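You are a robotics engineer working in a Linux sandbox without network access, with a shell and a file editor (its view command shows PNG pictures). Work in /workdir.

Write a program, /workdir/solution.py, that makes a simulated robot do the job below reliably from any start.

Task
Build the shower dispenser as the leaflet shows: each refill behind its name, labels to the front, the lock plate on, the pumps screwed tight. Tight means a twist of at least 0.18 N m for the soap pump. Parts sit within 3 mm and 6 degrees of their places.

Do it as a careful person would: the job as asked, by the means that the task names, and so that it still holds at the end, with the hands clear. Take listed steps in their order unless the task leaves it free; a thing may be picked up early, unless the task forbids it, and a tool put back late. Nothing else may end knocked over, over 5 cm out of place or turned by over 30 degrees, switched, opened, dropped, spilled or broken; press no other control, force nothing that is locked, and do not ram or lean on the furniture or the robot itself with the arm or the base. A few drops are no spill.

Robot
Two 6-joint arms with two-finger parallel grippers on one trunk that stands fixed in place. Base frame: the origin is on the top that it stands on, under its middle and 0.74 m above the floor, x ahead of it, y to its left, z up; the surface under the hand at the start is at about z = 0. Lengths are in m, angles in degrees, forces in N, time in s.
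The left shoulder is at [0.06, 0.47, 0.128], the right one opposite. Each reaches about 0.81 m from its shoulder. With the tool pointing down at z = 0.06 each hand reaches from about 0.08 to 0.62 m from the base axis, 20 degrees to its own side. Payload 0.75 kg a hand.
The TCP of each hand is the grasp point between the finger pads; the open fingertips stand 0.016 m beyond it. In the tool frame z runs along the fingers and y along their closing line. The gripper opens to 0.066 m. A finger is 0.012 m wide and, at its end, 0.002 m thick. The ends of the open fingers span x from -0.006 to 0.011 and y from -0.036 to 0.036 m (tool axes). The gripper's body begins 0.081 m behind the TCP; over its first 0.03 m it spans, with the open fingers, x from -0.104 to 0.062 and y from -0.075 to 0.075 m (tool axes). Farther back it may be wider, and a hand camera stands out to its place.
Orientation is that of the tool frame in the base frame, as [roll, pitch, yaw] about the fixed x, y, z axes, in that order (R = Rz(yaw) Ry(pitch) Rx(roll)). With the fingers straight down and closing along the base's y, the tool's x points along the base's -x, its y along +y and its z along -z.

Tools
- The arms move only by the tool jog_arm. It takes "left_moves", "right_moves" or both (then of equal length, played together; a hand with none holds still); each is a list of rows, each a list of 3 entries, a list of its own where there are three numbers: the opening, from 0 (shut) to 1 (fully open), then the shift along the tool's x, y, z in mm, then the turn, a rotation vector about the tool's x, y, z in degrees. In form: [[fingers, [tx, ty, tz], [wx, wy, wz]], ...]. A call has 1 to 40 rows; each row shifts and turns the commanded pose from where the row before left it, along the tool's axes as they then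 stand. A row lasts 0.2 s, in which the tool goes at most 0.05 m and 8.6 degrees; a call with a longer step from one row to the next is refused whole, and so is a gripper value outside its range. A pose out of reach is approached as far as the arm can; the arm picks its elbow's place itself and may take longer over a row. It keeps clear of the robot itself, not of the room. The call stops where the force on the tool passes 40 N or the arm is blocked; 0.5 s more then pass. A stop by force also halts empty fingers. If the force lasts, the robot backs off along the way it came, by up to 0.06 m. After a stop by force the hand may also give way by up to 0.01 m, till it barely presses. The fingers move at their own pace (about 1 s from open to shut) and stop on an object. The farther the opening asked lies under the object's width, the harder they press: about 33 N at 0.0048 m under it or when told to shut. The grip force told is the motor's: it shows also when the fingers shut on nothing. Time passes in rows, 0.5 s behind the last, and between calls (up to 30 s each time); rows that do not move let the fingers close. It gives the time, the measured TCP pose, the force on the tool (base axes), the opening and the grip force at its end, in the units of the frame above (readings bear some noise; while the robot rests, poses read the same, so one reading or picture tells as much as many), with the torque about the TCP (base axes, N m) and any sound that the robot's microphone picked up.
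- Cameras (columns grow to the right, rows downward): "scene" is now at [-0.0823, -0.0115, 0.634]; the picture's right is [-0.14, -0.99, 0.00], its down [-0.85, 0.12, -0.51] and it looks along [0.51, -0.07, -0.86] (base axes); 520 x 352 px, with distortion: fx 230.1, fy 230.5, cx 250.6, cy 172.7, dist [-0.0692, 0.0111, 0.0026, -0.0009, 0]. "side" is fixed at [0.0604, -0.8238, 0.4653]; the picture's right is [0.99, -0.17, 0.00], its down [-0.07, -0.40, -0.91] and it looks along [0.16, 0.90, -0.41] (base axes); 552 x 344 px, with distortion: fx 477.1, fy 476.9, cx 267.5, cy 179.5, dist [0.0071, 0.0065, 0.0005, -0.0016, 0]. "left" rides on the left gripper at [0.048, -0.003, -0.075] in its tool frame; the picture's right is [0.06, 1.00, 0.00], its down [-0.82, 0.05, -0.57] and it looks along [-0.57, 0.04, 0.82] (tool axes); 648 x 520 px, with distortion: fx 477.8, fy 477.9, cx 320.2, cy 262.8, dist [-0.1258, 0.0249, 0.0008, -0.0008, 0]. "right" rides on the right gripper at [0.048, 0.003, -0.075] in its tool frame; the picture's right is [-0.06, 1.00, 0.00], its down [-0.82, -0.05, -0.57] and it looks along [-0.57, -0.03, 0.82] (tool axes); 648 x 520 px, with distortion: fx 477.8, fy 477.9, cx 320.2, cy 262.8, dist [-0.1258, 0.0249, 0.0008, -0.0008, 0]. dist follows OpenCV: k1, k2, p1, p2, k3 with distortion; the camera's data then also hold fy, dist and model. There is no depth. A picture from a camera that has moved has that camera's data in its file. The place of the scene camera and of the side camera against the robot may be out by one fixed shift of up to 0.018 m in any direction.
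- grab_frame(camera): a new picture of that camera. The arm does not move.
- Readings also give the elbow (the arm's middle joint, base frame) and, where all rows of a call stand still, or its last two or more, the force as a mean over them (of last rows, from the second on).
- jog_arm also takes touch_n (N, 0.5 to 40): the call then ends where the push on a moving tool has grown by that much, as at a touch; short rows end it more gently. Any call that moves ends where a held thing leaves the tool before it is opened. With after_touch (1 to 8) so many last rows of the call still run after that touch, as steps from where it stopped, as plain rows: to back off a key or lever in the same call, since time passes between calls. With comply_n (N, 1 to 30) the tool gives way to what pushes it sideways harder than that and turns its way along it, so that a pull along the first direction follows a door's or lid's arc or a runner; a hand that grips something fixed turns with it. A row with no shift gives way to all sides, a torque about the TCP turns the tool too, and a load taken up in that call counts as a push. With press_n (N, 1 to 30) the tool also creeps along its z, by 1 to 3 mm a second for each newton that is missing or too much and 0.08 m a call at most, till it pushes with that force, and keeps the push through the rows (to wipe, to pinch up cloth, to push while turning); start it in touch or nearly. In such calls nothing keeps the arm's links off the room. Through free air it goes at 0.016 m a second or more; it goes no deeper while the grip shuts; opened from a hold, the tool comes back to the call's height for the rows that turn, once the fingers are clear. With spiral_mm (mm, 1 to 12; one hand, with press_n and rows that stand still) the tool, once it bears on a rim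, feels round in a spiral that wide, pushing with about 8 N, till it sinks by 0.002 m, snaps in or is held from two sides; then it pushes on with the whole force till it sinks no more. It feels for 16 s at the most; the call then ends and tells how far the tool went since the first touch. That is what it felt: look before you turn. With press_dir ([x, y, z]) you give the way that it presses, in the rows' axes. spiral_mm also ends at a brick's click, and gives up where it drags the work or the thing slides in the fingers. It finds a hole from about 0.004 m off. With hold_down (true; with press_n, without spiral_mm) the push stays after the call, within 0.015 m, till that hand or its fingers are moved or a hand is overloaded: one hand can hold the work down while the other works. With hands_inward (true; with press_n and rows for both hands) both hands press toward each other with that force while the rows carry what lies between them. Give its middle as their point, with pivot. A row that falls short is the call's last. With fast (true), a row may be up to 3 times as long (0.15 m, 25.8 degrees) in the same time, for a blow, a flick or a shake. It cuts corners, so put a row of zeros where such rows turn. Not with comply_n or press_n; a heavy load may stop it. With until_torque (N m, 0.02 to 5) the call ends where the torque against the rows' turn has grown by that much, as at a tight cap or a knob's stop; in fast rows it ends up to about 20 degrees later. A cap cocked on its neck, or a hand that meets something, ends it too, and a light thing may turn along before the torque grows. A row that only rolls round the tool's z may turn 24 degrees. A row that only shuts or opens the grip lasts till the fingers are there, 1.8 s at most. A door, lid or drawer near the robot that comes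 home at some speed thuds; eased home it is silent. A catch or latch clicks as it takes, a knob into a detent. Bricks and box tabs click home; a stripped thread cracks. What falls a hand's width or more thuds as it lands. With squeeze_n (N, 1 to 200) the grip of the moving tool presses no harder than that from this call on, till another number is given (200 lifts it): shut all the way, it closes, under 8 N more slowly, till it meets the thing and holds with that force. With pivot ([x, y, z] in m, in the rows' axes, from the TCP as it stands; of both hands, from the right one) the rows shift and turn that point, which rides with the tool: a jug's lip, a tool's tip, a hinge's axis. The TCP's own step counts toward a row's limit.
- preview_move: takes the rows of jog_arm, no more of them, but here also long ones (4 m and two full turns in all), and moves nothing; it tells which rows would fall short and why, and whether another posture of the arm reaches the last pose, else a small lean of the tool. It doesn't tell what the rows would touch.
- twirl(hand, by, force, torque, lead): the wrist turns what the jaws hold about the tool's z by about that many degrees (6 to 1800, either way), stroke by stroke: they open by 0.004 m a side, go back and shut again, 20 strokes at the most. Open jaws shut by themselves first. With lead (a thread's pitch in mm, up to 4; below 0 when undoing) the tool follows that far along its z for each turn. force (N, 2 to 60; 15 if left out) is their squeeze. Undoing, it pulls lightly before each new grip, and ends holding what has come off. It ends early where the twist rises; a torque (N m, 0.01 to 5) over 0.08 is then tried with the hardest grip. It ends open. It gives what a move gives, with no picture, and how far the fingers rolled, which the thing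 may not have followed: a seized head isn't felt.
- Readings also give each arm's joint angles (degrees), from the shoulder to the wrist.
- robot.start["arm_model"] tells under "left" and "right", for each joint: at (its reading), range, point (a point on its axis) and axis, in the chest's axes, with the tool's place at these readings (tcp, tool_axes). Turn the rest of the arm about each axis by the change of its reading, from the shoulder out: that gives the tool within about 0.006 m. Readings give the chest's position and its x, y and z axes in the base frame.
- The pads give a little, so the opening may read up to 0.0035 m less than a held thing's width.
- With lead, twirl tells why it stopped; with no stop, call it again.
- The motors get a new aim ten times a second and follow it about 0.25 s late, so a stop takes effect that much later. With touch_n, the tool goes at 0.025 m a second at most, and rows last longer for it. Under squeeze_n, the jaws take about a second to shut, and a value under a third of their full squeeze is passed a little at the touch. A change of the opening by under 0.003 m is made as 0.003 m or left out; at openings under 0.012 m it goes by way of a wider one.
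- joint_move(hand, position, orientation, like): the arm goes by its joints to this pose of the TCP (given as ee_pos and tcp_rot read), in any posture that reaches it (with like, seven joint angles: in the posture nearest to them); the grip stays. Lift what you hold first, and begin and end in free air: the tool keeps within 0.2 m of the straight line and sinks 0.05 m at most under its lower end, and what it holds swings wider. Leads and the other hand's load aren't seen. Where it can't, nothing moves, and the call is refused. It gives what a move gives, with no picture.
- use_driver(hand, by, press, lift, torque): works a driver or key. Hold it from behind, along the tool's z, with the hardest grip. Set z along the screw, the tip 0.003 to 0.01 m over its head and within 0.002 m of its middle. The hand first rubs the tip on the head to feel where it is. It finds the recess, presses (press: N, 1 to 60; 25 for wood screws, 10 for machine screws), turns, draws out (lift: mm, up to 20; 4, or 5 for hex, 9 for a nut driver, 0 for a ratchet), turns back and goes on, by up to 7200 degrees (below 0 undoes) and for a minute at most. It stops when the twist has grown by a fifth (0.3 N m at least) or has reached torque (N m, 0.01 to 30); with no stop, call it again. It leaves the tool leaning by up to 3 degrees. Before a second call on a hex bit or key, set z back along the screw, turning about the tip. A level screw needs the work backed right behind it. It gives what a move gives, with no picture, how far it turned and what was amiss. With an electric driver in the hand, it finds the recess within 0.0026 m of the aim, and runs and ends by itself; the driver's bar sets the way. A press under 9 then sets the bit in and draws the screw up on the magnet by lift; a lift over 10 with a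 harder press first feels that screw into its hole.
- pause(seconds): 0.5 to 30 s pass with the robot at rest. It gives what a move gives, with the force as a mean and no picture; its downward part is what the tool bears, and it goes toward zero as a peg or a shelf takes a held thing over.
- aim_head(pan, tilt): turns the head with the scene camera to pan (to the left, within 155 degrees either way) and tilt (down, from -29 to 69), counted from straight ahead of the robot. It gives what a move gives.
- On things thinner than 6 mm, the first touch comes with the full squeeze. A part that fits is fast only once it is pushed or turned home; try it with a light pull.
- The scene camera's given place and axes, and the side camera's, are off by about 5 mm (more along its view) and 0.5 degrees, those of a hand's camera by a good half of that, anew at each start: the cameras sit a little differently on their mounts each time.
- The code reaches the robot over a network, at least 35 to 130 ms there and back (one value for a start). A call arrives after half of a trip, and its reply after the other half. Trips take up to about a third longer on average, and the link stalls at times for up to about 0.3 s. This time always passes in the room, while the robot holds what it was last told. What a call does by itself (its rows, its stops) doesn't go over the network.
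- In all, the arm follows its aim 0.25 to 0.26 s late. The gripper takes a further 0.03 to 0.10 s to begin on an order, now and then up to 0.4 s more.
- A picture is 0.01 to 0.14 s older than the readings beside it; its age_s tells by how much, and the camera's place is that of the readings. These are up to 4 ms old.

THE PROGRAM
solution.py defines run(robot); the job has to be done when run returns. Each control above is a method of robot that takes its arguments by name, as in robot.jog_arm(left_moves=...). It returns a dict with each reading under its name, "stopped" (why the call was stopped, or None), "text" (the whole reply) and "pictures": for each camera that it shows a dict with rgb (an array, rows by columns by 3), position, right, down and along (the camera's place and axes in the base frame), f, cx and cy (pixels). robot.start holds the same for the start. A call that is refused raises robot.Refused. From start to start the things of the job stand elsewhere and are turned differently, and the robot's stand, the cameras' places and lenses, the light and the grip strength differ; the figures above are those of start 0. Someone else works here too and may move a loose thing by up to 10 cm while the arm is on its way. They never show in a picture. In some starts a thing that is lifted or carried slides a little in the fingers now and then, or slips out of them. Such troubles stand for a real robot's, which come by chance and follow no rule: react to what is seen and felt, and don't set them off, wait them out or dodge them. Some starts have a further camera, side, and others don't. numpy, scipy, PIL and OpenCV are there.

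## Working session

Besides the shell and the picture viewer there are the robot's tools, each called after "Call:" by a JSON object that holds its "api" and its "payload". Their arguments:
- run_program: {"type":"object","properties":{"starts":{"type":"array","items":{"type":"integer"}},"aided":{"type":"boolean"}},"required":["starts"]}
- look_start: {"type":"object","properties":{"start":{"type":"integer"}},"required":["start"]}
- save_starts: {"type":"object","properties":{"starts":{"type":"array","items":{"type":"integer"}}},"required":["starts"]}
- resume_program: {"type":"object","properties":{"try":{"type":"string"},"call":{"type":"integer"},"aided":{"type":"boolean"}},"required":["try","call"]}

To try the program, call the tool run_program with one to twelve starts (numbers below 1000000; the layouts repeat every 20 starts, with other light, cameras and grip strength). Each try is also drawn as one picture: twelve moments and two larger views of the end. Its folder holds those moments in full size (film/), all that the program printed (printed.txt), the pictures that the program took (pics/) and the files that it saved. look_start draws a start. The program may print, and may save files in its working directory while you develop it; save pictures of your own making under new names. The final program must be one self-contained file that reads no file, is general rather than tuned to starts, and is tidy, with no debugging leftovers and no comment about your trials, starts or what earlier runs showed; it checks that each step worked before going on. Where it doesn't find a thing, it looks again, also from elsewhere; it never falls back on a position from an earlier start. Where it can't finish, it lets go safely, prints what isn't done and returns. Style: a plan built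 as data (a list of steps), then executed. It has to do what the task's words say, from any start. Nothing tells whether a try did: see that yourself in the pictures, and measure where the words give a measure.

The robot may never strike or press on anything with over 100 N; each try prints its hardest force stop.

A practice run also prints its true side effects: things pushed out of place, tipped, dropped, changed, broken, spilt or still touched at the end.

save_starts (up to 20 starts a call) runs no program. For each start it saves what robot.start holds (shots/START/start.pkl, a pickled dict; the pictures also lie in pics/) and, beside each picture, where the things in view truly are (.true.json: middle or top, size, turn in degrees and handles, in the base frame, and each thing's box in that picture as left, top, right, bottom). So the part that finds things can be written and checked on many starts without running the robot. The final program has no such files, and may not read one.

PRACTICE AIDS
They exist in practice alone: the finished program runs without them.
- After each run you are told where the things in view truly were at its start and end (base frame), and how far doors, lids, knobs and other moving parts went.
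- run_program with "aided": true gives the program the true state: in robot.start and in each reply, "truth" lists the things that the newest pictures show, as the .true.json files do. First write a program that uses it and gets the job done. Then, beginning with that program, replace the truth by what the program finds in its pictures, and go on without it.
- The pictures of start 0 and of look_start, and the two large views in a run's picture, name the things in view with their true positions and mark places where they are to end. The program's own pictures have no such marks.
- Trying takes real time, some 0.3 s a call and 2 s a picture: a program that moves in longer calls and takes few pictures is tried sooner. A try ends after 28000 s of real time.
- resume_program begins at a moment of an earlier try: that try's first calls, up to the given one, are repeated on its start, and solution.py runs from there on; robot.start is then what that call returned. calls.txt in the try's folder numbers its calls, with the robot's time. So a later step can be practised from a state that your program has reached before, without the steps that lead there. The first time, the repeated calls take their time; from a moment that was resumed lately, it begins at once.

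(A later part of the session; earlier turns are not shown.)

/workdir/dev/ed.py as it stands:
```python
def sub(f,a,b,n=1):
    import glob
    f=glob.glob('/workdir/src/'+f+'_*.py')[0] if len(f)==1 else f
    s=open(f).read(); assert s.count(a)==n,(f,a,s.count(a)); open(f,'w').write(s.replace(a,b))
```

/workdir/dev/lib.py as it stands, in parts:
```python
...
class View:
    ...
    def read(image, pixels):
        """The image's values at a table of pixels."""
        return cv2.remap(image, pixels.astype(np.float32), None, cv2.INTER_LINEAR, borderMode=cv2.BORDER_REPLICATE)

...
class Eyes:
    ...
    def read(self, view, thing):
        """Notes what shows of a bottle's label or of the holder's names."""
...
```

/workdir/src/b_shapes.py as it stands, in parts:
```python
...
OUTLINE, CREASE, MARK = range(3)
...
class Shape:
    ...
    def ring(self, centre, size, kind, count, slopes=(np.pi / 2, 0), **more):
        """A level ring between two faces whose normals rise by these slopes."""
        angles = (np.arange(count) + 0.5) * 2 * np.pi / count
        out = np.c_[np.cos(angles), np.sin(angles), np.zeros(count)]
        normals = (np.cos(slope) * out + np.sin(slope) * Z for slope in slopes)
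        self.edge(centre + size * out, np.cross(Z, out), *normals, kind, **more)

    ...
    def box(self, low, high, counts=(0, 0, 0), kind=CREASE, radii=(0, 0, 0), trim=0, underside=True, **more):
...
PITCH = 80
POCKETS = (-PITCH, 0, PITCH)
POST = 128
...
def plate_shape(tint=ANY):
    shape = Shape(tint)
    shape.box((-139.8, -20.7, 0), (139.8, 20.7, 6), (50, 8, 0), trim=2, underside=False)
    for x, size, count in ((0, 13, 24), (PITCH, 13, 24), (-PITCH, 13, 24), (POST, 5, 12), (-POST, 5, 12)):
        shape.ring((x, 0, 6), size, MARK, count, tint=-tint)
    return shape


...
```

```bash
cd /workdir && cat src/g_arm.py src/h_eyes.py
```

```text
# ---------------------------------------------------------------- moving an arm

FULL_OPENING = 0.066
SLACK = DEG * np.array([0.25, 0.5, 0.38, 0.17, 0.12, 0.27])
LEAST_TURN = DEG * np.array([0.04, 0.08, 0.08, 0.15, 0.12, 0.2])
PARKED = {side: pose((0.33, 0.39 * k, 0.28)) @ turned(Z * -15 * k * DEG) @ DOWN
          for side, k in (("left", 1), ("right", -1))}


class Trouble(Exception):
    """What keeps a step from going on."""


def tool_reading(reply, side):
    roll, pitch, yaw = DEG * np.array(reply[side + "_tcp_rot"])
    return pose(reply[side + "_ee_pos"], rot(Z * yaw) @ rot(Y * pitch) @ rot(X * roll))


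class Arm:
    """Moves one arm to true poses, allowing for the sag and the friction of its joints."""

    def __init__(self, robot, world, side):
        self.robot, self.world, self.side = robot, world, side
        self.mount = inv(tool_reading(robot.start, side)) @ picture_pose(robot.start["pictures"][side])
        self.joints = Joints(world, side)
        self.tool = Frame(world, self.joints, np.eye(4), PLAY)
        self.camera = Frame(world, self.tool, self.mount, spread(3.5, 3.5, 3.5, 0.3, 0.3, 0.3))
        self.grip, self.sag, self.parked, self.other = 1.0, np.zeros(6), False, None
        self.width, self.doubts = 0, 0
        self.note(robot.start)
        self.restart()

    def note(self, reply):
        self.reply = reply
        self.opening = reply[self.side + "_opening"]
        self.joints.angles = inverse(self.side, tool_reading(reply, self.side))
        self.tool.seat(self.joints, np.eye(4), PLAY)

    def restart(self):
        """After a stop, the robot aims at where it stands."""
        self.aim, self.sense = self.joints.angles.copy(), np.zeros(6)

    def pose(self):
        return self.tool.pose()

    def view(self):
        picture = self.robot.grab_frame(camera=self.side)["pictures"][self.side]
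        self.joints.angles = inverse(self.side, picture_pose(picture) @ inv(self.mount))
        self.tool.seat(self.joints, np.eye(4), PLAY)
        return View(picture, self.camera)

    def load(self):
        return next((thing for thing in self.world.things() if thing.parent is self.tool), None)

    def gripping(self):
        """Whether the fingers stand as far apart as the thing that they were shut on is wide."""
        return abs(self.opening - self.width) < min(0.005, 0.75 * self.width)

    def carried(self):
        return self.load() and (self.load(), self.load().local)

    def balls(self):
        return arm_balls(self.side, [self.pose()], self.opening)[0]

    def jog(self, rows, **options):
        """Runs the rows; False if they ended on the torque asked for."""
        for first in range(0, len(rows), 40):
            try:
                self.note(self.robot.jog_arm(**{self.side + "_moves": rows[first:first + 40]}, **options))
            except self.robot.Refused as refusal:
                self.restart()
                raise Trouble(refusal) from None
            stop, load = self.reply["stopped"], self.load()
            if stop:
                self.restart()
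            if load and self.grip == 0 and not self.gripping():
                load.lose()
                raise Trouble(f"the {load.name} slipped out of the fingers")
            if stop and "torque" not in stop:
                raise Trouble(stop)
            if stop:
                return False
        return True

    def follow(self, waypoints, free=True, **options):
        """Goes through joint readings, a row each. In free air it learns the sag from where it ends."""
        start = last = self.joints.angles
        rows, moved = [], np.zeros(6, bool)
        for q in waypoints:
            moving = abs(q - last) > LEAST_TURN
            moved |= moving
            self.sense = np.where(moving, np.sign(q - last), self.sense)
            last = np.where(moving, q, last)
            aim = np.where(moving, q + self.sag + self.sense * SLACK, self.aim)
            step = log(inv(forward(self.side, self.aim)) @ forward(self.side, aim))
            count = int(max(np.linalg.norm(step[:3]) / 0.042, np.linalg.norm(step[3:]) / (7.8 * DEG))) + 1
            for a, b in itertools.pairwise(np.linspace(self.aim, aim, count + 1)):
                step = log(inv(forward(self.side, a)) @ forward(self.side, b))
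                rows.append([self.grip, (step[:3] / MM).tolist(), (step[3:] / DEG).tolist()])
            self.aim = aim
        if not self.jog(rows + [[self.grip, [0, 0, 0], [0, 0, 0]]], **options):
            return False
        if free:
            gain = 0.9 if abs(last - start).max() > 10 * DEG else 0.6
            self.sag += moved * gain * (self.aim - self.joints.angles - self.sense * SLACK - self.sag)
        return True

    def go(self, poses, **options):
        return self.follow([self.joints.angles_for(T) for T in poses], **options)

    def straight(self, goal, step=0.012, **options):
        start = self.joints.pose()
        way = log(inv(start) @ goal)
        count = int(max(np.linalg.norm(way[:3]) / step, np.linalg.norm(way[3:]) / (5 * DEG))) + 1
        return self.go([start @ exp(way * (i + 1) / count) for i in range(count)], **options)

    def miss(self, goal, point):
        """How far a point of the tool is from where it would be at the goal."""
        return apply(goal, point) - apply(self.joints.pose(), point)

    def settle(self, goal, point=PAD, tolerance=1.2 * MM, tries=6):
        """Brings a point of the tool to its place; the wrist is left alone while it is nearly right."""
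        for _ in range(tries):
            q = self.joints.angles_for(goal)
            calm = (abs(q - self.joints.angles) < 0.6 * DEG) & (np.arange(6) > 2)
            if calm[3:].all() and np.linalg.norm(self.miss(goal, point) * (1, 1, 0.5)) < tolerance:
                break
            q[calm] = self.joints.angles[calm]
            T, axes, points = chain(self.side, q + self.joints.offsets)
            lever = np.cross(axes, apply(T, point) - points)[:3].T
            error = apply(inv(self.joints.footing()) @ goal, point) - apply(T, point)
            q[:3] += np.linalg.solve(lever.T @ lever + 1e-4 * np.eye(3), lever.T @ error)
            self.follow([q])

        grip = float(np.clip(opening / FULL_OPENING, 0, 1))
        if grip != self.grip:
            self.grip = grip
            self.jog([[grip, [0, 0, 0], [0, 0, 0]]] * 2)

    def open_wide(self):
        self.set_grip(FULL_OPENING)

    def way_to(self, goal, height=0):
        return route(self, self.pose(), goal, self.opening, self.carried(), height)

    def travel(self, goal, height=0):
        """Goes to a pose round all that is in the way, once the other arm has made room."""
        legs = self.way_to(goal, height)
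        if legs is None:
            raise Trouble("no clear way was found")
        if goal is not PARKED[self.side]:
            self.other.park()
        self.parked = goal is PARKED[self.side]
        for leg in legs:
            if abs(leg - self.joints.angles).max() > DEG or leg is legs[-1]:
                self.follow(leg)

    def park(self):
        if not self.parked:
            self.travel(PARKED[self.side], height=0.24)


# ---------------------------------------------------------------- looking

HEAD_AIMS = ((0, 62), (30, 60), (-30, 60))
OVERVIEWS = ((0.28, 0.25), (0.14, 0.14), (0.36, 0.06), (0.36, -0.06), (0.14, -0.14), (0.28, -0.3))
PLAIN, SURE, MATCHED, MISSING = 0.75, 0.62, 0.47, 0.35
IN_GRIP = {"bottle": spread(2, 0.4, 2, 0.4, 2.5, 0.35), "plate": spread(2, 0.4, 2, 2.5, 2.5, 1),
           "pump": spread(2, 0.5, 2, 2.5, 2.5, 2.5)}


def play_of(thing):
    """How far a thing may have shifted unseen."""
    if thing.held():
        return 3 * IN_GRIP[thing.kind]
    if thing.kind == "pump":
        return spread(3, 3, 4, 4, 4, 30)
    if thing.parent:
        return spread(0.7, 0.7, 4, 1.5, 1.5, 1.5)
    return spread(5, 5, 0, 0, 0, 4) if thing.kind in ("holder", "stand") else spread(5, 5, 3, 3, 3, 5)


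class Eyes:
    """Finds the things, keeps their poses true and reads their labels."""

    def __init__(self, robot, room, arms):
        self.robot, self.room, self.arms = robot, room, arms
        self.head = Frame(room, None, np.eye(4), PLAY)
        self.rng = np.random.default_rng(0)
        self.signs = {0: {}, np.pi: {}}
        self.begin_anew()

    def refit(self, view, thing, fit):
        """A clearly better fit, if the thing, what it stands in or the camera may have shifted; else the old one."""
        before = self.room.covariance.copy()
        thing.loosen(play_of(thing))
        if thing.parent and not thing.held():
            thing.root().loosen(play_of(thing.root()))
        (view.camera.parent or view.camera).loosen(4 * PLAY)
        wide = self.room.fit(view, thing, guesses=thing.slides() if thing.held() else ())
        if wide and wide["score"] > max(fit["score"] + 0.1, MATCHED) and wide["count"] > 0.8 * fit["count"]:
            return wide
        self.room.covariance = before
        return fit

    def fit_in_turn(self, view, things, doubted):
        fits = {}
        for thing in things:
            fit = self.room.fit(view, thing)
            astray = fit and not thing.parent and fit["score"] < MATCHED and view.share(thing.shape, fit) > 0.6
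            if astray or (fit and thing in doubted):
                fit = self.refit(view, thing, fit)
            if fit:
                fits[thing] = fit
                if fit["score"] > MATCHED:
                    self.room.learn(thing, view.camera, fit)
        return fits

    def track(self, view, doubted=()):
        """Corrects the poses by a picture, and gives the score of each thing that should show in it.

        While the camera's place is vague, a thing may be taken for its neighbour; so each is tried first.
        """
        room = self.room
        sizes = {thing: len(view.outline(thing.shape, room.relation(thing, view.camera)[0],
                                         room.screens(view, thing))["points"])
                 for thing in room.parts if thing.place and thing is not room.leaflet}
        things = sorted((thing for thing in sizes if sizes[thing] >= 30), key=sizes.get, reverse=True)
        vague = things and np.trace(room.doubt(things[0], view.camera)[:3, :3]) > 0.015 ** 2
        before, outcomes = room.state(), []
        for first in range(len(things) if vague else 1):
            room.restore(before)
            fits = self.fit_in_turn(view, things[first:] + things[:first], doubted)
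            outcomes.append((sum((MATCHED - fit["score"]) * fit["count"] for fit in fits.values()), fits, room.state()))
        _, fits, after = cheapest(outcomes)[0]
        room.restore(after)
        return {thing: fit["score"] for thing, fit in fits.items()}

    def read(self, view, thing):
        """Notes what shows of a bottle's label or of the holder's names."""
        T, others = self.room.relation(thing, view.camera)[0], self.room.screens(view, thing)
        if thing.kind == "holder":
            for turn, x in itertools.product(self.signs, POCKETS):
                light = view.patch(T @ pose(x * MM * X) @ turned(Z * turn), SIGN, others)
                if light is not None:
                    self.signs[turn][x] = refill_of_hue(hue_of(light))
        if thing.kind == "bottle" and np.linalg.norm(T[:3, 3]) < 0.38:
            for face in range(4):
                light = view.patch(T @ turned(Z * face * np.pi / 2), LABEL, others)
                if light is not None:
                    white = refill_of_hue(hue_of(light)) == "conditioner"
                    ink = ink_in(light) if thing.name == "conditioner" else float(white)
                    self.room.ink[thing].setdefault(face, []).append(ink)

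    def hand_view(self, arm):
        self.room.redraw_holder()
        view = arm.view()
        view.cover_fingers(arm.opening)
        view.cover_balls(arm.other.balls())
        return view

    def scene_view(self, aim=HEAD_AIMS[0]):
        self.room.redraw_holder()
        if aim != self.aim:
            self.robot.aim_head(pan=aim[0], tilt=aim[1])
        picture = self.robot.grab_frame(camera="scene")["pictures"]["scene"]
        if aim != self.aim:
            self.head.seat(None, picture_pose(picture), spread(11, 11, 12, 0.5, 0.5, 0.5))
        view = View(picture, self.head)
        for arm in self.arms:
            view.cover_balls(arm.balls())
        if aim != self.aim:
            self.track(view)
        self.aim = aim
        return view

    def see_fingers(self, arm):
        """Finds where a hand's camera sits from the look of the open fingers."""
        fit = arm.view().fit(finger_shape(arm.opening), self.room.relation(arm.tool, arm.camera)[0],
                             self.room.doubt(arm.tool, arm.camera))
        if fit and fit["score"] > MATCHED:
            self.room.learn(arm.tool, arm.camera, fit)
            self.mounted.add(arm)

    def look(self, arm, *subjects):
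        """Looks with a hand's camera, and makes sure that the subjects are where they should be."""
        view = self.hand_view(arm)
        scores = self.track(view, subjects)
        for thing in scores:
            if scores[thing] > MATCHED:
                self.read(view, thing)
        for thing in subjects:
            if thing in scores and max(scores[other] for other in scores if other.rides_on(thing)) < MISSING:
                if thing.held():
                    arm.doubts += 1
                    thing.loosen(8 * IN_GRIP[thing.kind])
                else:
                    thing.lose()
                raise Trouble(f"the {thing.name} is not where it was")
        return scores

    def glance(self):
        """Makes sure by the head's camera that nothing on the table has been moved."""
        view, room = self.scene_view(), self.room
        for thing in room.parts:
            if thing.place and thing.parent is None:
                fit = room.fit(view, thing, spread(3, 3, 1, 0.5, 0.5, 1))
                if fit and fit["score"] < SURE and view.share(thing.shape, fit) > 0.5:
                    merit, _, best = self.detect(view, thing)
                    better = merit > MATCHED and best["score"] > fit["score"] + 0.15
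                    if better and apart(view.camera.pose() @ best["pose"], thing.pose())[0] < 0.01:
                        thing.loosen(play_of(thing))
                    elif better or fit["score"] < MISSING:
                        thing.lose()
                        raise Trouble(f"the {thing.name} has been moved")

    def go_and_see(self, arms, points, facing=None, **options):
        """Takes a hand to a vantage from which all the points show."""
        things = [(thing.shape, inv(thing.pose())) for thing in self.room.things()] if len(points) > 1 else []
        choices = [choice for arm in arms if not arm.load()
                   for choice in vantages(arm, np.mean(points, 0), facing, self.rng, **options)]
        for _, arm, T in cheapest(choices):
            eye = apply(T, arm.camera.local[:3, 3])
            if (not any(shape.hides(apply(back, points), apply(back, eye)).any() for shape, back in things)
                    and clearance(arm, [T], FULL_OPENING)[0] > 0.03 and arm.way_to(T)):
                arm.open_wide()
                arm.travel(T)
                return arm
        return None

    def inspect(self, arm, thing):
        """Looks at a thing from close by."""
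        if not self.go_and_see([arm], [thing.middle()]):
            raise Trouble(f"the {thing.name} can't be looked at")
        if self.look(arm, thing).get(thing, 0) > MATCHED:
            self.close_looks[arm].append(thing)

    def inspect_field(self, thing, T, field):
        """Looks at a field that faces -y in the frame T of a thing; False if there is no vantage."""
        T = thing.pose() @ T
        corners = [(x * field["half"][0], -field["out"] - 3, field["height"] + z * field["half"][1])
                   for x, z in itertools.product((-1.4, 0, 1.4), (-1.2, 1.2))]
        arm = self.go_and_see(self.arms, apply(T, MM * np.array(corners)), -T[:3, 1])
        if arm:
            self.look(arm, thing)
        return arm is not None

    def peek(self, arm, base):
        """Looks at the holder or the stand from a little aside, past the thing in the hand."""
        view, room = self.hand_view(arm), self.room

        def edges_seen(shift):
            T = pose(-shift) @ base.pose()
            return len(view.outline(base.shape, inv(view.camera.pose()) @ T, room.screens(view, base, T))["points"])

        shifts = self.rng.uniform((-0.08, -0.08, 0), (0.08, 0.08, 0.05), (40, 3))
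        for shift in sorted(shifts, key=edges_seen, reverse=True):
            T = pose(shift) @ arm.pose()
            if (joint_room(arm, [T]) > 4 * DEG and clearance(arm, [T], arm.opening, arm.carried())[0] > 0.01
                    and arm.way_to(T)):
                arm.travel(T)
                self.look(arm, base)
                return

    def match(self, view, thing, place):
        """The merit of a place for a thing, the place and the fit there."""
        T = place.pose()
        shape = thing.shape if place.parent is self.room.holder else SOUGHT.get(thing.name, thing.shape)
        doubt = level_doubt(T, np.hypot(place.sigma, spread(5, 5, 6, 1.5, 1.5, 4)))
        fit = view.fit(shape, inv(view.camera.pose()) @ T, doubt, self.room.screens(view, thing, T))
        if not fit or (thing.kind == "bottle" and refill_of_hue(hue_of(view.inside(fit["edges"]))) != thing.name):
            return 0, place, fit
        return fit["score"] * min(view.share(shape, fit) / 0.7, 1) ** 0.5, place, fit

    def detect(self, view, thing, closely=False):
        """The best match for a thing at rest anywhere in the picture; closely, also askew on other things."""
        room, shape = self.room, SOUGHT.get(thing.name, thing.shape)
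        others = [other for other in room.things() if other.kind != "wall" and not other.rides_on(thing)]
        matches = [(0, None, None)] + [self.match(view, thing, place) for place in room.sockets(thing)]
        for attitudes, step, sigma in RESTS[thing.kind]:
            if closely or max(match[0] for match in matches) < SURE:
                poses = view.without(others).scan(shape, attitudes, step)
                poses = (T for T in poses if thing is room.leaflet or room.gap(thing, T) > -0.012)
                for T in itertools.islice(poses, 12):
                    if thing.kind in ("holder", "stand") and dot(T[:3, 0], thing.pose()[:3, 0]) < 0:
                        T = T @ turned(Z * np.pi)
                    matches.append(self.match(view, thing, Place(None, T, sigma)))
        if closely and max(match[0] for match in matches) < PLAIN:
            tiles = thing.middle()[:2] + TILE * np.array(list(itertools.product((-0.5, 0.5), repeat=2)))
            poses = view.scan(shape, tumbled(thing, self.rng), 0.007, tiles, Ground(others))
            askew = [self.match(view, thing, Place(None, T, ASKEW, 0.05)) for T in itertools.islice(poses, 40)]
            matches += [(merit - 0.05, place, fit) for merit, place, fit in askew
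                        if fit and room.gap(thing, view.camera.pose() @ fit["pose"]) > -0.025]
        return max(matches, key=lambda match: match[0])

    def find(self, view, thing, least, closely=False):
        merit, place, fit = self.detect(view, thing, closely)
        if merit > least:
            thing.put(place)
            if place.parent is None:
                thing.loosen(spread(30, 30, 0, 0, 0, 15))
            self.room.learn(thing, view.camera, fit)
            thing.loosen(place.sigma / 2)
            self.room.note_found(thing)
            self.read(view, thing)
        return merit > least

    def overview(self, arms, point):
        arm = self.go_and_see(arms, [point], distances=(0.28, 0.36))
        if arm:
            view = self.hand_view(arm)
            self.track(view)
            return view
        return None

    def search_round(self, thing):
        """Looks closely round the place where a stray thing was seen last, or seems to be."""
        place, T = thing.place, thing.pose()
        for least in (SURE, SURE, MATCHED + 0.05, MATCHED + 0.05):
            thing.lose()
            view = self.overview(self.arms, np.r_[thing.middle()[:2], 0.05])
            if view and self.find(view, thing, least, closely=True):
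                return
        if place:
            thing.put(Place(None, T, ASKEW, place.depth))

    def search(self, views, least):
        """Looks through one view after another till nothing is lost."""
        for view in filter(None, views):
            absent = set()
            for thing in self.lost():
                if thing.name not in absent and not self.find(view, thing, least):
                    absent.add(thing.name)
            if not self.lost():
                return

    def lost(self):
        return [thing for thing in self.room.parts if not thing.place and thing not in self.unfound]

    def locate(self):
        """Finds whatever isn't located: with the head, then with the hands' cameras."""
        if not self.lost():
            return
        for arm in self.arms:
            arm.park()
        self.search(map(self.scene_view, HEAD_AIMS), SURE)
        for thing in self.room.parts:
            if thing.strayed:
                self.search_round(thing)
            thing.strayed = False
        if self.lost():
            self.search((self.overview([self.arms[y < 0]], (x, y, 0.03)) for x, y in OVERVIEWS), MATCHED + 0.05)
        self.unfound.update(self.lost())

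    def begin_anew(self):
        """Forgets what it has made out of the cameras and the arms, and where things stand on the table."""
        for frame in self.room.frames:
            frame.reset()
        self.aim, self.unfound, self.mounted = None, set(), set()
        self.close_looks = {arm: [] for arm in self.arms}
```

```bash
cd /workdir && cat src/i_hands.py src/j_job.py
```

```text
# ---------------------------------------------------------------- handling

THREAD_TURN, THREAD_PITCH = 728, 0.003
RUN_IN, OVERRUN = 28, 18
START_PRESS = 0.003
TIGHT_TWIST, FIRM_TWIST = 0.18, 0.3
NUDGES = ((0, 0, 0), (0, 0, 0), (1.5, 0, 0), (-1.5, 0, 0), (0, 1.5, 0.5), (0, -1.5, -0.5))
VAGUE = {"bottle": 0.8 * MM, "plate": 0.8 * MM, "pump": 2 * MM}


@dataclass
class Thread:
    """How a pump's spout pointed when it was set on, and how far it has been screwed since."""
    set_at: float
    turn: float = 0
    stalled: bool = False
    tight: bool = False


class Hands:
    """Takes things, sets them into their places and screws the pumps on."""

    def __init__(self, room, arms, eyes):
        self.room, self.arms, self.eyes = room, arms, eyes
        self.threads, self.misfits, self.relayed = {}, [], False

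    def close_on(self, arm, thing, goal, second_look):
        """Brings the open fingers round a thing, to the pose that goal gives, and shuts them."""
        arm.width = width_at(thing, inv(thing.pose()) @ goal())
        arm.set_grip(arm.width + SPARE)
        arm.travel(backed(arm, goal()))
        self.eyes.look(arm, thing)
        if second_look:
            self.eyes.glance()
            arm.straight(backed(arm, goal(), 0.025))
            arm.settle(backed(arm, goal(), 0.025), tries=2)
            self.eyes.look(arm, thing)
        else:
            arm.settle(backed(arm, goal()), tolerance=3 * MM, tries=2)
        arm.straight(goal())
        arm.settle(goal())
        arm.set_grip(0)
        if not arm.gripping():
            thing.lose()
            raise Trouble(f"the fingers didn't close on the {thing.name}")

    @staticmethod
    def jostle(place):
        """What has been pressed on may have slid a little."""
        if place.parent:
            place.parent.root().loosen(spread(1.5, 1.5, 0, 0, 0, 0.5))

    def let_go(self, arm, thing, place):
        arm.set_grip(arm.width + SPARE)
        thing.put(place)
        self.jostle(place)
        arm.straight(backed(arm, arm.pose()))
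        self.eyes.look(arm, thing)

    def pick(self, arm, thing, grasp):
        self.close_on(arm, thing, lambda: thing.pose() @ grasp, second_look=True)
        self.room.note_rest()
        clear = thing.pose()[2, 3] + max(thing.place.depth + HOVER, 0.03)
        along_pads = log(inv(arm.pose()) @ thing.pose() @ grasp) * (1, 0, 1, 0, 1, 0)
        thing.put(Place(arm.tool, exp(along_pads) @ inv(grasp), IN_GRIP[thing.kind]))
        arm.doubts = 0
        arm.joints.loosen(np.full(6, 0.1 * DEG))
        for _ in range(3):
            if thing.pose()[2, 3] < clear - 0.008:
                arm.straight(raised(arm.pose(), clear - thing.pose()[2, 3]))
                self.eyes.look(arm, thing)

    @staticmethod
    def lower(arm, thing, target, depth):
        """Lowers a held thing toward its target, steering it, till it sinks no more."""
        seat, foot = target @ inv(thing.local), thing.local[:3, 3]
        height, trim, stuck = -arm.miss(seat, foot)[2], np.zeros(3), 0
        while stuck < (1 if height < 0.003 else 4) and height > -0.006:
            free = height > depth + 0.006
            step = 0.004 if height > depth - 0.006 else 0.015 if 0.025 < height < depth - 0.015 else 0.008
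            arm.straight(pose(trim) @ raised(seat, height - step - 0.002 * stuck), step=0.004, free=free)
            miss = arm.miss(seat, foot)
            if not free:
                trim = np.clip(trim + 0.6 * miss * (1, 1, 0), -0.004, 0.004)
            stuck = stuck + 1 if height + miss[2] < 0.001 else 0
            height = -miss[2]

    def set_down(self, arm, thing, place):
        """Sets a thing into its place; where the fingertips reach below it, it slides the last bit by itself."""
        subjects = [thing] + [place.parent] * (place.parent is not None)

        def hover():
            return raised(place.pose(), place.depth + HOVER) @ inv(thing.local)

        arm.travel(hover())
        thing.loosen(IN_GRIP[thing.kind] / 3)
        self.eyes.look(arm, *subjects)
        self.eyes.glance()
        for tries, (x, y, turn) in enumerate(NUDGES):
            if joint_room(arm, [hover(), place.pose() @ inv(thing.local)], JOINT_STOPS) < 0:
                break
            if place.parent and (tries or self.room.vagueness(place, thing) > VAGUE[thing.kind]):
                self.eyes.peek(arm, place.parent.root())
                arm.travel(hover())
            arm.settle(hover(), thing.local[:3, 3])
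            self.eyes.look(arm, *subjects)
            short = max(0.002 - (inv(thing.local) @ FINGERTIP)[2], 0) if place.parent else 0
            self.lower(arm, thing, place.pose() @ exp(spread(x, y, short / MM, 0, 0, turn)), place.depth - short)
            thing.loosen(IN_GRIP[thing.kind] / 3)
            self.eyes.look(arm, *subjects)
            if not place.parent or thing.pose()[2, 3] < place.pose()[2, 3] + max(0.005, short + 0.003):
                return self.let_go(arm, thing, place)
            arm.straight(hover())
            self.jostle(place)
        self.misfits.append(thing)
        raise Trouble(f"the {thing.name} doesn't go in")

    def best_move(self, thing, places):
        """The move that brings a thing to one of the places, or nearer to that."""
        stuck = self.misfits.count(thing) >= 2
        direct = None if stuck else plan_move(self.arms, thing, places)
        if direct and (direct[0] < 3 or thing.held() or self.relayed):
            return direct
        stops = self.room.stops(thing)
        relay = plan_move(self.arms, thing, places, stops)
        if relay and not (direct and direct[0] < relay[0] + 0.7):
            return relay
        return direct or plan_move(self.arms, thing, places + stops[:48], self.room.beds(thing))

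    def bring(self, things, places):
        """Brings the handiest of the things to one of the places, or to a stop on the way."""
        for arm in self.arms:
            if arm.load():
                if arm.load() not in things or arm.doubts > 1:
                    return self.put_aside()
                things = [arm.load()]
        moves = [(*move, thing) for thing in things if thing.place and not self.room.pinned(thing)
                 for move in [self.best_move(thing, places)] if move]
        if not moves:
            self.put_aside()
            for thing in things:
                if thing.place and not thing.parent:
                    thing.lose()
            raise Trouble("no grasp leads there")
        _, arm, grasp, place, thing = cheapest(moves)[0]
        if not arm.load():
            self.pick(arm, thing, grasp)
        self.set_down(arm, thing, place)
        self.misfits, self.relayed = [], place not in places

    def shed(self, arm, thing):
        """Lowers a thing as it hangs onto a free spot till it touches, and lets it go."""
        attitude = pose(R=thing.pose()[:3, :3]) @ pose(-thing.shape.centre())
        attitude = raised(attitude, -apply(attitude, thing.shape.corners())[..., 2].min())
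        move = plan_move([arm], thing, [], self.room.spots(thing, attitude))
        if move is None:
            raise Trouble(f"the {thing.name} can't be set down")
        arm.travel(raised(move[3].pose(), 0.05) @ inv(thing.local))
        self.lower(arm, thing, move[3].pose(), 0.04)
        arm.open_wide()
        thing.lose()
        arm.straight(backed(arm, arm.pose()))

    def put_aside(self):
        """Sets down whatever is held, upright if that can be done."""
        for arm in self.arms:
            thing = arm.load()
            sure = thing and arm.doubts < 2 and self.misfits.count(thing) < 3
            move = sure and plan_move([arm], thing, [], self.room.stops(thing))
            if move:
                self.set_down(arm, thing, move[3])
            elif thing:
                self.shed(arm, thing)

    def screwed(self, bottle):
        """The degrees by which the pump on a bottle has been turned since it was set on."""
        spout = heading(self.room.pump_on(bottle).local)
        thread = self.threads.setdefault(bottle, Thread(spout))
        return thread.turn + wrap(thread.set_at - spout - thread.turn * DEG) / DEG

    @staticmethod
    def twist(arm):
        """The torque against a clockwise turn about the pads."""
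        force, torque = (np.array(arm.reply[arm.side + key]) for key in ("_ft_force", "_ft_torque"))
        return (torque - np.cross(arm.pose()[:3, :3] @ PAD, force))[2]

    @staticmethod
    def helix(start, turn, step):
        """The degrees and the tool's pose at each step of a clockwise stroke."""
        return [(angle, raised(about(apply(start, PAD), -Z * angle * DEG) @ start, -THREAD_PITCH * angle / 360))
                for angle in np.linspace(0, turn, int(turn / step) + 2)[1:]]

    def tighten(self, arm, turn, least):
        """Turns in small steps, past the least degrees only till the twist is firm.

        Gives by how much the twist has varied and whether it has become firm.
        """
        twists = []
        for angle, T in self.helix(arm.joints.pose(), turn, 2.5):
            arm.go([T], free=False)
            twists.append(self.twist(arm))
            if angle > least and twists[-1] - min(np.median(twists[:5]), 0.2) > FIRM_TWIST:
                return max(np.ptp(twists), FIRM_TWIST), True
        return np.ptp(twists), False

    def screw(self, bottle):
        """One stroke on a bottle's pump: a long one, or near the thread's end a slow one that tightens."""
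        pump, before = self.room.pump_on(bottle), self.screwed(bottle)
        thread, left = self.threads[bottle], THREAD_TURN - before
        last = left < RUN_IN + 15 or thread.stalled
        ahead = 0 if thread.stalled else left if left > -8 else 70
        wanted = max(ahead + OVERRUN, 25) if last else left - RUN_IN
        stroke = plan_stroke(self.arms, pump, wanted, OVERRUN + 10 if last else 0)
        if stroke is None:
            raise Trouble("the pump can't be reached")
        arm, grasp, turn = stroke
        self.close_on(arm, pump, lambda: upright_at(pump) @ grasp, second_look=False)
        start, rise, firm = arm.joints.pose(), 0, False
        if last:
            rise, firm = self.tighten(arm, turn, 15 if thread.stalled else left - 5)
        else:
            pressed = raised(start, -START_PRESS if before < 30 else 0)
            arm.go([pressed] + [T for _, T in self.helix(pressed, turn, STROKE_STEP)], free=False, until_torque=0.3)
        rolled = (15 - heading(arm.joints.pose() @ inv(start)) / DEG) % 360 - 15
        followed = np.clip(ahead, rolled - OVERRUN, rolled) if last else rolled
        thread.turn = before + followed
        sunk = min(thread.turn, THREAD_TURN) / 360 * THREAD_PITCH
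        local = pose((LOOSE_PUMP - sunk) * Z) @ turned(Z * (heading(pump.local) - followed * DEG))
        self.let_go(arm, pump, Place(bottle, local, spread(1, 1, 2, 1.5, 1.5, 10), pump.place.depth))
        gained = self.screwed(bottle) - before
        thread.stalled = firm or gained < min(20, turn / 2)
        thread.tight = (firm and abs(gained - left) < 8) or (rise > TIGHT_TWIST and rolled - gained > 7)

    def recover(self):
        """Gets both hands clear after a mishap."""
        for arm in self.arms:
            if not arm.parked:
                if arm.load():
                    arm.straight(overhead(arm.side, arm.pose(), arm.pose()[2, 3] + 0.03))
                else:
                    if arm.grip == 0 and arm.opening > 0.004:
                        arm.set_grip(arm.opening + SPARE)
                    arm.straight(backed(arm, arm.pose(), 0.04))
                arm.park()


# ---------------------------------------------------------------- the plan

MOST_ACTIONS, MOST_TROUBLES, MOST_ROUNDS = 36, 8, 3


@dataclass
class Step:
    """A step is taken again and again until its check holds."""
    name: str
    action: object
    check: object
    arguments: tuple = ()


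class Job:
    """The actions and checks of which the plan is made."""

    def __init__(self, robot):
        self.room = Room()
        self.arms = [Arm(robot, self.room, side) for side in SHOULDER]
        self.arms[0].other, self.arms[1].other = reversed(self.arms)
        self.eyes = Eyes(robot, self.room, self.arms)
        self.hands = Hands(self.room, self.arms, self.eyes)
        self.reviewed = set()

    def see_fingers(self, arm):
        arm.open_wide()
        self.eyes.see_fingers(arm)
        if not self.fingers_seen(arm):
            self.eyes.inspect(arm, self.room.holder)

    def fingers_seen(self, arm):
        return arm in self.eyes.mounted

    def look_over(self, arm, thing, _count):
        self.eyes.inspect(arm, thing)

    def looked_over(self, arm, thing, count):
        return self.eyes.close_looks[arm].count(thing) >= count

    def read_names(self):
        signs = self.eyes.signs
        unread = [(turn, x) for turn, names in signs.items() for x in (0, -PITCH, PITCH)
                  if x not in names and len(set(names.values())) == len(names)]
        if not unread:
            signs.update((turn, {}) for turn in list(signs))
        if not any(self.eyes.inspect_field(self.room.holder, pose(x * MM * X) @ turned(Z * turn), SIGN)
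                   for turn, x in unread):
            raise Trouble("the names can't be read")

    def names_read(self):
        """A blank side reads alike all along; on the front, two names tell the third."""
        for turn, names in self.eyes.signs.items():
            if self.room.front is None and len(set(names.values())) == len(names) >= 2:
                rest_x = [x for x in POCKETS if x not in names]
                self.room.front = turn
                self.room.pocket_of = dict.fromkeys(REFILLS, sum(rest_x)) | {name: x for x, name in names.items()}
        return self.room.front is not None

    def read_label(self, bottle):
        faces = [face for face in range(4) if face not in self.room.ink[bottle]]
        if not faces:
            self.room.ink[bottle].clear()
        elif not any(self.eyes.inspect_field(bottle, turned(Z * face * np.pi / 2), LABEL) for face in faces):
            self.hands.bring([bottle], self.room.stops(bottle)[8:40])

    def label_read(self, bottle):
        return bottle.place is not None and self.room.label_turn(bottle) is not None

    def fit_refill(self, bottle):
        if not self.label_read(bottle):
            return self.read_label(bottle)
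        self.hands.bring([bottle], [self.room.own_pocket(bottle)])

    def refill_fitted(self, bottle):
        return self.label_read(bottle) and sits_in(bottle, self.room.own_pocket(bottle))

    def review_label(self, bottle):
        if not self.refill_fitted(bottle):
            return self.fit_refill(bottle)
        face = round((self.room.front - heading(bottle.local)) / (np.pi / 2)) % 4
        if np.median(self.room.ink[bottle].get(face, [0])) < INKED:
            self.eyes.inspect_field(bottle, turned(Z * face * np.pi / 2), LABEL)
        self.reviewed.add(bottle)

    def label_reviewed(self, bottle):
        return bottle in self.reviewed and self.refill_fitted(bottle)

    def fit_plate(self):
        self.hands.bring([self.room.plate], [self.room.plate_seat(turn) for turn in (0, np.pi)])

    def plate_fitted(self):
        return any(sits_in(self.room.plate, self.room.plate_seat(turn)) for turn in (0, np.pi))

    def set_pump(self, bottle):
        """Sets a pump on, if possible so that its spout will point to the front when it is tight."""
        room = self.room
        loose = [pump for pump in room.pumps if pump.parent not in room.bottles]
        self.hands.threads.pop(bottle, None)
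        self.hands.bring(loose, [room.neck(bottle, (THREAD_TURN + turn) * DEG, cost=5 * bool(turn))
                                 for turn in range(0, 360, 60)])

    def pump_set(self, bottle):
        return self.room.pump_on(bottle) is not None

    def screw_pump(self, bottle):
        (self.hands.screw if self.pump_set(bottle) else self.set_pump)(bottle)

    def pump_tight(self, bottle):
        return self.pump_set(bottle) and bottle in self.hands.threads and self.hands.threads[bottle].tight

    def park(self):
        self.hands.put_aside()
        for arm in self.arms:
            arm.park()

    def parked(self):
        return all(arm.parked and not arm.load() for arm in self.arms)

    def survey_plan(self):
        room, (left, right) = self.room, self.arms
        return [
            Step("see the right fingers", self.see_fingers, self.fingers_seen, (right,)),
            Step("see the left fingers", self.see_fingers, self.fingers_seen, (left,)),
            Step("look over the pumps", self.look_over, self.looked_over, (right, room.stand, 2)),
            Step("look over the holder", self.look_over, self.looked_over, (right, room.holder, 2)),
            Step("look over the holder", self.look_over, self.looked_over, (left, room.holder, 2)),
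            Step("read the names", self.read_names, self.names_read),
            *(Step(f"find the {bottle.name} label", self.read_label, self.label_read, (bottle,))
              for bottle in room.bottles),
        ]

    def assembly_plan(self):
        """The leaflet's steps; of like parts, the one that has to be reached over the others goes first."""
        room = self.room
        bottles = sorted(room.bottles, key=lambda bottle: room.pocket(room.pocket_of[bottle.name], 0).pose()[1, 3])
        steps = [Step(f"put the {bottle.name} behind its name", self.fit_refill, self.refill_fitted, (bottle,))
                 for bottle in bottles]
        steps += [Step(f"see the {bottle.name} label in front", self.review_label, self.label_reviewed, (bottle,))
                  for bottle in bottles]
        steps += [Step("put the lock plate on", self.fit_plate, self.plate_fitted)]
        for bottle in reversed(bottles):
            steps += [Step(f"set a pump on the {bottle.name}", self.set_pump, self.pump_set, (bottle,)),
                      Step(f"screw the {bottle.name} pump tight", self.screw_pump, self.pump_tight, (bottle,))]
        return steps

    def take(self, step):
        """Takes a step till it is done; False if it can't be."""
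        troubles = 0
        for _ in range(MOST_ACTIONS):
            try:
                self.eyes.locate()
                if step.check(*step.arguments):
                    return True
                step.action(*step.arguments)
            except Trouble as trouble:
                print(f"{step.name}: {trouble}")
                with contextlib.suppress(Trouble):
                    self.hands.recover()
                troubles += 1
                if troubles == MOST_TROUBLES:
                    break
        return step.check(*step.arguments)


def sits_in(thing, place):
    distance, angle = apart(thing.pose(), place.pose())
    return thing.parent is place.parent and distance < 4 * MM and angle < 5 * DEG


def run(robot):
    job = Job(robot)
    for _ in range(MOST_ROUNDS):
        plan = job.survey_plan()
        if all(map(job.take, plan)):
            plan = job.assembly_plan()
            all(map(job.take, plan))
        finish = Step("clear the hands", job.park, job.parked)
        job.take(finish)
        undone = [step.name for step in plan + [finish] if not step.check(*step.arguments)]
        if not undone:
            break
        job.eyes.begin_anew()
    print("Not done: " + "; ".join(undone) if undone else "The dispenser is built.")
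```

```bash
cd /workdir && cat dev/ed.py tmp/sl.py dev/t8.py; cat dev/build.py; cat dev/drop.py; ls tmp/views_023*
```

```text
def sub(f,a,b,n=1):
    import glob
    f=glob.glob('/workdir/src/'+f+'_*.py')[0] if len(f)==1 else f
    s=open(f).read(); assert s.count(a)==n,(f,a,s.count(a)); open(f,'w').write(s.replace(a,b))
exec(open('/workdir/tmp/pfit.py').read().split('P0=')[0])
import time
kind=sys.argv[1]; V=views(kind,lambda v:v['held']); rng=np.random.default_rng(int(sys.argv[2]))
s={'pump':pump_shape,'bottle':bottle_shape,'plate':plate_shape}[kind]()
n=0
for v in V:
    if v['run']=='023_start9' and v['call']%6 and kind=='pump': continue
    view,oth=vw(v); T=v['T']; toolc=T@inv(v['local']); down=-unit((v['cam']@toolc)[2,:3]*(1,0,1))
    def dbt(T,sig): return doubt_from(inv(inv(toolc)@T)@pose(PAD),sig)+FLATNESS
    def slides(T): 
        l=inv(toolc)@T
        return [log(inv(l)@pose(a*MM*down)@about(PAD,Y*t*DEG)@l) for a in range(-3,19,3) for t in range(-8,9,4)]
    f0=view.fit(s,T,dbt(T,3*IN_GRIP[kind]),oth,slides(T)); f0=view.fit(s,f0['pose'],dbt(T,IN_GRIP[kind]/3),oth) ; T0=f0['pose']
    d0=np.linalg.norm(T0[:3,3]-T[:3,3])/MM
    a,t=rng.uniform(0,11)*(rng.random()<.7),rng.uniform(-6,6)*(rng.random()<.6)
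    T1=toolc@inv(pose(a*MM*down)@about(PAD,Y*t*DEG))@inv(toolc)@T0
    f1=view.fit(s,T1,dbt(T1,IN_GRIP[kind]/2),oth); t0=time.time()
    f2=view.fit(s,T1,dbt(T1,3*IN_GRIP[kind]),oth,slides(T1)); t0=time.time()-t0
    f3=view.fit(s,T1,dbt(T1,3*IN_GRIP[kind]),oth)
    if not f1: continue
    e=lambda f:np.linalg.norm(f['pose'][:3,3]-T0[:3,3])/MM
    pick=lambda w,m:w if w['score']>max(f1['score']+m,MATCHED) and w['count']>.8*f1['count'] else f1
    n+=1
    if max(e(pick(f2,.1)),e(pick(f3,.1)),e(pick(f2,.03)),d0)>1.5:
        print(v['run'][4:],v['call'],'tilt %3.0f'%(np.arctan2(-v['local'][0,2],-v['local'][2,2])/DEG),'ref %.2f n%d (moved %.1f from %.2f) slide %.1f %.1f'%(f0['score'],f0['count'],d0,v['score'],a,t),'| narrow %.2f %.1f | grid %.2f %.1f n%d | rand %.2f %.1f'%(f1['score'],e(f1),f2['score'],e(f2),f2['count'],f3['score'],e(f3)),'%.1fs'%t0,flush=True)
print(n)
# detection over the 20 layouts' parked scene pictures: true merit / best false merit
import sys,glob; sys.path.insert(0,'/workdir/dev')
from lib import *
exec(open('/workdir/dev/dbg.py').read())
NAMES={'holder':'dispenser holder','plate':'lock plate','pump':'soap pump','stand':'pump stand','leaflet':'leaflet'}
for d in sorted(glob.glob('/workdir/runs/01[67]_start*'))[int(sys.argv[1]):int(sys.argv[2])]:
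    L=pickle.load(open(d+'/log.pkl','rb'))
    o=[o for n,k,o in L if n=='grab_frame' and k['camera']=='scene'][2]
    class Rb:
        start=L[0][2]
        def aim_head(**k): pass
        def grab_frame(**k): return o
    job=Job(Rb)
    for a in job.arms: a.joints.angles=inverse(a.side,PARKED[a.side]); a.parked=True
    v=job.eyes.scene_view(); out=[]; M=[]
    m=job.eyes.match
    def mm(v,t,p):
        r=m(v,t,p)
        if r[2]:
            n=NAMES.get(t.kind,t.name+' refill'); c=apply(v.camera.pose()@r[2]['pose'],OFF.get(n,(0,0,.162)))
            M.append((r[0],min(np.linalg.norm((c-x['centre'])[:2]) for _,_,oo in L for x in oo.get('truth',[]) if x['name']==n)<.03))
        return r
    job.eyes.match=mm
    for th in job.room.parts:
        M.clear(); job.eyes.find(v,th,SURE)
        out.append('%s %2.0f/%2.0f'%(th.name[:2],100*max([a for a,b in M if b],default=0),100*max([a for a,b in M if not b],default=0)))
    print(d[-3:],' '.join(out),flush=True)
import sys,glob
def source(extra=()):
    return ''.join(open(f).read() for f in sorted(glob.glob('/workdir/src/[a-z]_*.py'))).rstrip()+'\n'+''.join('\n\n'+open(f).read() for f in extra)
if __name__=='__main__':
    open('/workdir/dev/lib.py','w').write(source())
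    if len(sys.argv)>1: open('/workdir/solution.py','w').write(source([f'/workdir/dev/{n}.py' for n in sys.argv[1:] if n!='final']))
# practice only: lets each kind of thing fall once or twice at a random moment of its carrying
import os,zlib
_follow=Arm.follow; _plan={}; _rng=None
DROPS={'bottle':1,'plate':1,'pump':1}
def _dropping(s,waypoints,free=True,**o):
    global _rng
    if _rng is None: _rng=np.random.default_rng(zlib.crc32(str(s.robot.start['left_ee_pos']).encode())+SEED)
    th=s.load()
    if th is not None and DROPS.get(th.kind):
        if th not in _plan: _plan[th]=[_rng.integers(1,9) if (th.kind=='plate' or _rng.random()<.5 or sum(t.kind==th.kind for t in _plan)==2) else -1]
        _plan[th][0]-=1
        if _plan[th][0]==0:
            DROPS[th.kind]-=1
            _follow(s,list(waypoints)[:_rng.integers(1,len(waypoints)+1)],free,**o)
            print(_n(),'DROP',th.name,'at',th.pose()[:3,3]/MM)
            s.robot.jog_arm(**{s.side+'_moves':[[1,[0,0,0],[0,0,0]]]*3})
            s.robot.pause(seconds=1.5)
            try: s.jog([[0,[0,0,0],[0,0,0]]]*3)
            finally:
                r=s.robot.grab_frame(camera='scene')
                print(_n(),'LANDED',s.opening,[(t['name'],t['centre'],t['yaw'],t['tilt']) for t in r.get('truth',[]) if NAMES.get(th.kind,th.name) in t['name']])
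            return True
    return _follow(s,waypoints,free,**o)
Arm.follow=_dropping
SEED=1
tmp/views_023_start0.pkl
tmp/views_023_start11.pkl
tmp/views_023_start14.pkl
tmp/views_023_start3.pkl
tmp/views_023_start5.pkl
tmp/views_023_start9.pkl
```

```bash
cd /workdir && export OMP_NUM_THREADS=1 OPENBLAS_NUM_THREADS=1 && python - <<'E'
exec(open('dev/ed.py').read())
sub('b','''    shape.box((-139.8, -20.7, 0), (139.8, 20.7, 6), (50, 8, 0), trim=2, underside=False)
    for x, size, count in ((0, 13, 24), (PITCH, 13, 24), (-PITCH, 13, 24), (POST, 5, 12), (-POST, 5, 12)):
        shape.ring((x, 0, 6), size, MARK, count, tint=-tint)
''','''    shape.box((-139.6, -20.85, 0), (139.6, 20.85, 6), (50, 8, 0), trim=2, underside=False)
    for xs, size, count in ((POCKETS, 13.35, 24), ((-POST, POST), 5.6, 12)):
        for x in xs:
            shape.ring((x, 0, 6), size, MARK, count, tint=-tint)
''')
E
python dev/build.py; cat tmp/pfit.py | head -30; (time python tmp/sl.py plate 0) > tmp/sl_plate.txt 2>&1 & (cd /workdir; time python tmp/sl.py bottle 0 ) > tmp/sl_bottle.txt 2>&1; wait; cat tmp/sl_plate.txt tmp/sl_bottle.txt
```

```text
exec(open('/workdir/dev/replay.py').read())
def mk(d): s=Shape(ANY); vars(s).update(d); return s
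def views(kind,pred=lambda v:True):
    V=[v for f in sorted(glob.glob('/workdir/tmp/views_*.pkl')) for v in pickle.load(open(f,'rb')) if v['kind']==kind and pred(v)]
    return V
def vw(v):
    view=View(Pic(v['pic']),None); view.free=np.unpackbits(v['free']).reshape(view.free.shape); return view,[(mk(d),M) for d,M in v['others']]
P0=dict(rc=15.4,zc0=75.3,zc1=92,rct=13.4,zc2=94,rh0=9,zh0=103.5,rh=10.3,zh1=105,zh2=114,rh3=9,zh3=116,sw=4.3,sy=28.7,sz0=108.9,sz1=115.2,sr=1,rt=3,zt=0)
def shp(p,tint=ANY):
    s=Shape(tint)
    s.lathe([(p['rc'],p['zc0']),(p['rc'],p['zc1']),(p['rct'],p['zc2'])],32,top=CREASE)
    s.lathe([(p['rh0'],p['zh0']),(p['rh'],p['zh1']),(p['rh'],p['zh2']),(p['rh3'],p['zh3'])],24)
    s.rod(0,4.5,p['zc2'],p['zh0'],0)
    s.box((-p['sw'],-p['sy'],p['sz0']),(p['sw'],-9,p['sz1']),(3,7,2),OUTLINE,(p['sr'],)*3)
    s.rod(0,p['rt'],p['zt'],p['zc0'],14,trim=(2,12),tint=-tint)
    s.ring((0,0,p['zt']),p['rt'],OUTLINE,8,(-np.pi/2,0),tint=-tint)
    return s
if __name__=='__main__':
    V=views('pump',lambda v:np.linalg.norm(apply(v['T'],(0,0,.087)))<.2 and not (v['run']=='023_start9' and v['held'] and v['call']%3))
    V=[v for v in V if v['held']]+[v for v in V if not v['held']][::3]; print(len(V))
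    for v in V: v['view'],v['oth']=vw(v)
    p=dict(P0); keys=list(p)
    for it in range(7):
        s=shp(p); ds=[shp({**p,k:p[k]+.01}) for k in keys]; H=np.zeros((len(keys),)*2); g=np.zeros(len(keys)); sc=[]
        for v in V:
            view=v['view']; doubt=doubt_from(pose(COLLAR*Z),spread(3,3,3,5,5,5) if it in (0,3) else spread(.7,.7,.7,1,1,1))
            f=view.fit(s,v['T'],doubt,v['oth'])
            if not f: continue
            T=v['T']=f['pose']; sc.append(f['score'])
            if f['score']<.55: continue
30

real	0m40.812s
user	0m39.787s
sys	0m0.600s
start0 116 tilt  30 ref 0.93 n70 (moved 6.9 from 0.51) slide 0.0 0.3 | narrow 0.93 0.0 | grid 0.93 0.0 n70 | rand 0.93 0.0 0.6s
start0 124 tilt  31 ref 0.91 n70 (moved 1.9 from 0.64) slide 0.0 5.2 | narrow 0.85 0.2 | grid 0.90 0.0 n70 | rand 0.90 0.0 0.6s
start0 131 tilt  32 ref 0.86 n70 (moved 1.7 from 0.63) slide 6.3 1.1 | narrow 0.49 8.9 | grid 0.86 0.0 n70 | rand 0.86 0.0 0.6s
start0 135 tilt  32 ref 0.87 n71 (moved 1.7 from 0.58) slide 0.0 -0.0 | narrow 0.87 0.0 | grid 0.87 0.0 n71 | rand 0.87 0.0 0.6s
start0 140 tilt  32 ref 0.87 n70 (moved 1.6 from 0.64) slide 0.0 3.4 | narrow 0.83 0.1 | grid 0.86 0.0 n70 | rand 0.86 0.0 0.6s
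start0 150 tilt  32 ref 0.88 n70 (moved 1.6 from 0.62) slide 9.6 -2.0 | narrow 0.53 7.9 | grid 0.87 0.0 n70 | rand 0.87 0.0 0.6s
start0 154 tilt  32 ref 0.88 n70 (moved 1.6 from 0.61) slide 0.0 -3.2 | narrow 0.84 0.2 | grid 0.88 0.0 n70 | rand 0.88 0.0 0.6s
start0 157 tilt  32 ref 0.88 n70 (moved 1.6 from 0.63) slide 4.5 -4.9 | narrow 0.75 0.3 | grid 0.87 0.0 n70 | rand 0.87 0.0 0.5s
start0 168 tilt  33 ref 0.87 n70 (moved 1.8 from 0.61) slide 3.3 -0.0 | narrow 0.84 0.0 | grid 0.87 0.0 n70 | rand 0.87 0.0 0.6s
start0 179 tilt  33 ref 0.89 n68 (moved 1.7 from 0.69) slide 4.0 0.0 | narrow 0.84 0.0 | grid 0.89 0.0 n68 | rand 0.89 0.0 0.6s
start14 48 tilt   0 ref 0.87 n112 (moved 6.0 from 0.50) slide 0.0 -0.0 | narrow 0.87 0.0 | grid 0.87 0.0 n112 | rand 0.87 0.0 0.6s
start14 52 tilt   0 ref 0.87 n112 (moved 5.9 from 0.49) slide 0.0 -5.9 | narrow 0.80 0.0 | grid 0.87 0.0 n112 | rand 0.87 0.0 0.6s
start14 64 tilt   0 ref 0.81 n113 (moved 7.9 from 0.44) slide 0.9 -0.0 | narrow 0.81 0.0 | grid 0.81 0.0 n114 | rand 0.81 0.0 0.6s
start14 67 tilt   0 ref 0.81 n114 (moved 7.9 from 0.46) slide 10.4 4.4 | narrow 0.25 10.9 | grid 0.80 0.0 n114 | rand 0.44 7.7 0.6s
start14 78 tilt   1 ref 0.81 n114 (moved 7.4 from 0.49) slide 4.2 -0.0 | narrow 0.76 0.1 | grid 0.81 0.1 n114 | rand 0.53 3.8 0.6s
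start14 81 tilt   1 ref 0.80 n114 (moved 7.5 from 0.48) slide 8.5 -0.0 | narrow 0.44 9.3 | grid 0.80 0.1 n114 | rand 0.46 8.1 0.6s
start14 92 tilt   3 ref 0.84 n113 (moved 6.0 from 0.48) slide 9.7 -0.0 | narrow 0.45 9.3 | grid 0.83 0.0 n113 | rand 0.45 9.1 0.6s
start14 95 tilt   3 ref 0.82 n113 (moved 5.5 from 0.50) slide 3.5 0.0 | narrow 0.78 0.1 | grid 0.82 0.0 n113 | rand 0.53 3.6 0.6s
start14 102 tilt   5 ref 0.80 n112 (moved 4.1 from 0.49) slide 0.0 0.0 | narrow 0.80 0.0 | grid 0.80 0.1 n112 | rand 0.80 0.1 0.6s
start14 142 tilt  49 ref 0.78 n56 (moved 1.7 from 0.83) slide 0.0 5.7 | narrow 0.69 0.8 | grid 0.80 0.3 n56 | rand 0.80 0.3 0.5s
start14 162 tilt  29 ref 0.79 n73 (moved 6.5 from 0.57) slide 6.4 5.5 | narrow 0.39 8.6 | grid 0.78 0.0 n73 | rand 0.78 0.0 0.5s
start14 168 tilt  29 ref 0.85 n73 (moved 6.6 from 0.57) slide 0.0 -3.9 | narrow 0.79 0.3 | grid 0.85 0.0 n73 | rand 0.85 0.0 0.5s
start14 174 tilt  29 ref 0.82 n73 (moved 6.6 from 0.57) slide 0.0 -4.9 | narrow 0.74 0.5 | grid 0.82 0.0 n72 | rand 0.82 0.0 0.5s
start14 194 tilt  32 ref 0.84 n70 (moved 2.0 from 0.77) slide 9.6 0.0 | narrow 0.51 7.7 | grid 0.83 0.0 n70 | rand 0.83 0.0 0.5s
start14 235 tilt  11 ref 0.71 n83 (moved 0.5 from 0.65) slide 0.0 -4.9 | narrow 0.53 3.0 | grid 0.70 0.1 n83 | rand 0.67 2.8 0.5s
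start3 54 tilt  30 ref 0.74 n68 (moved 0.2 from 0.80) slide 0.0 3.6 | narrow 0.67 1.8 | grid 0.77 0.7 n68 | rand 0.77 0.7 0.4s
start3 220 tilt  41 ref 0.71 n61 (moved 0.4 from 0.79) slide 5.6 -0.0 | narrow 0.62 6.2 | grid 0.70 0.2 n61 | rand 0.70 0.2 0.4s
start3 241 tilt  42 ref 0.80 n59 (moved 1.7 from 0.70) slide 8.7 -3.3 | narrow 0.51 8.8 | grid 0.81 0.1 n59 | rand 0.80 0.1 0.4s
118

real	2m35.849s
user	2m35.760s
sys	0m2.201s
```

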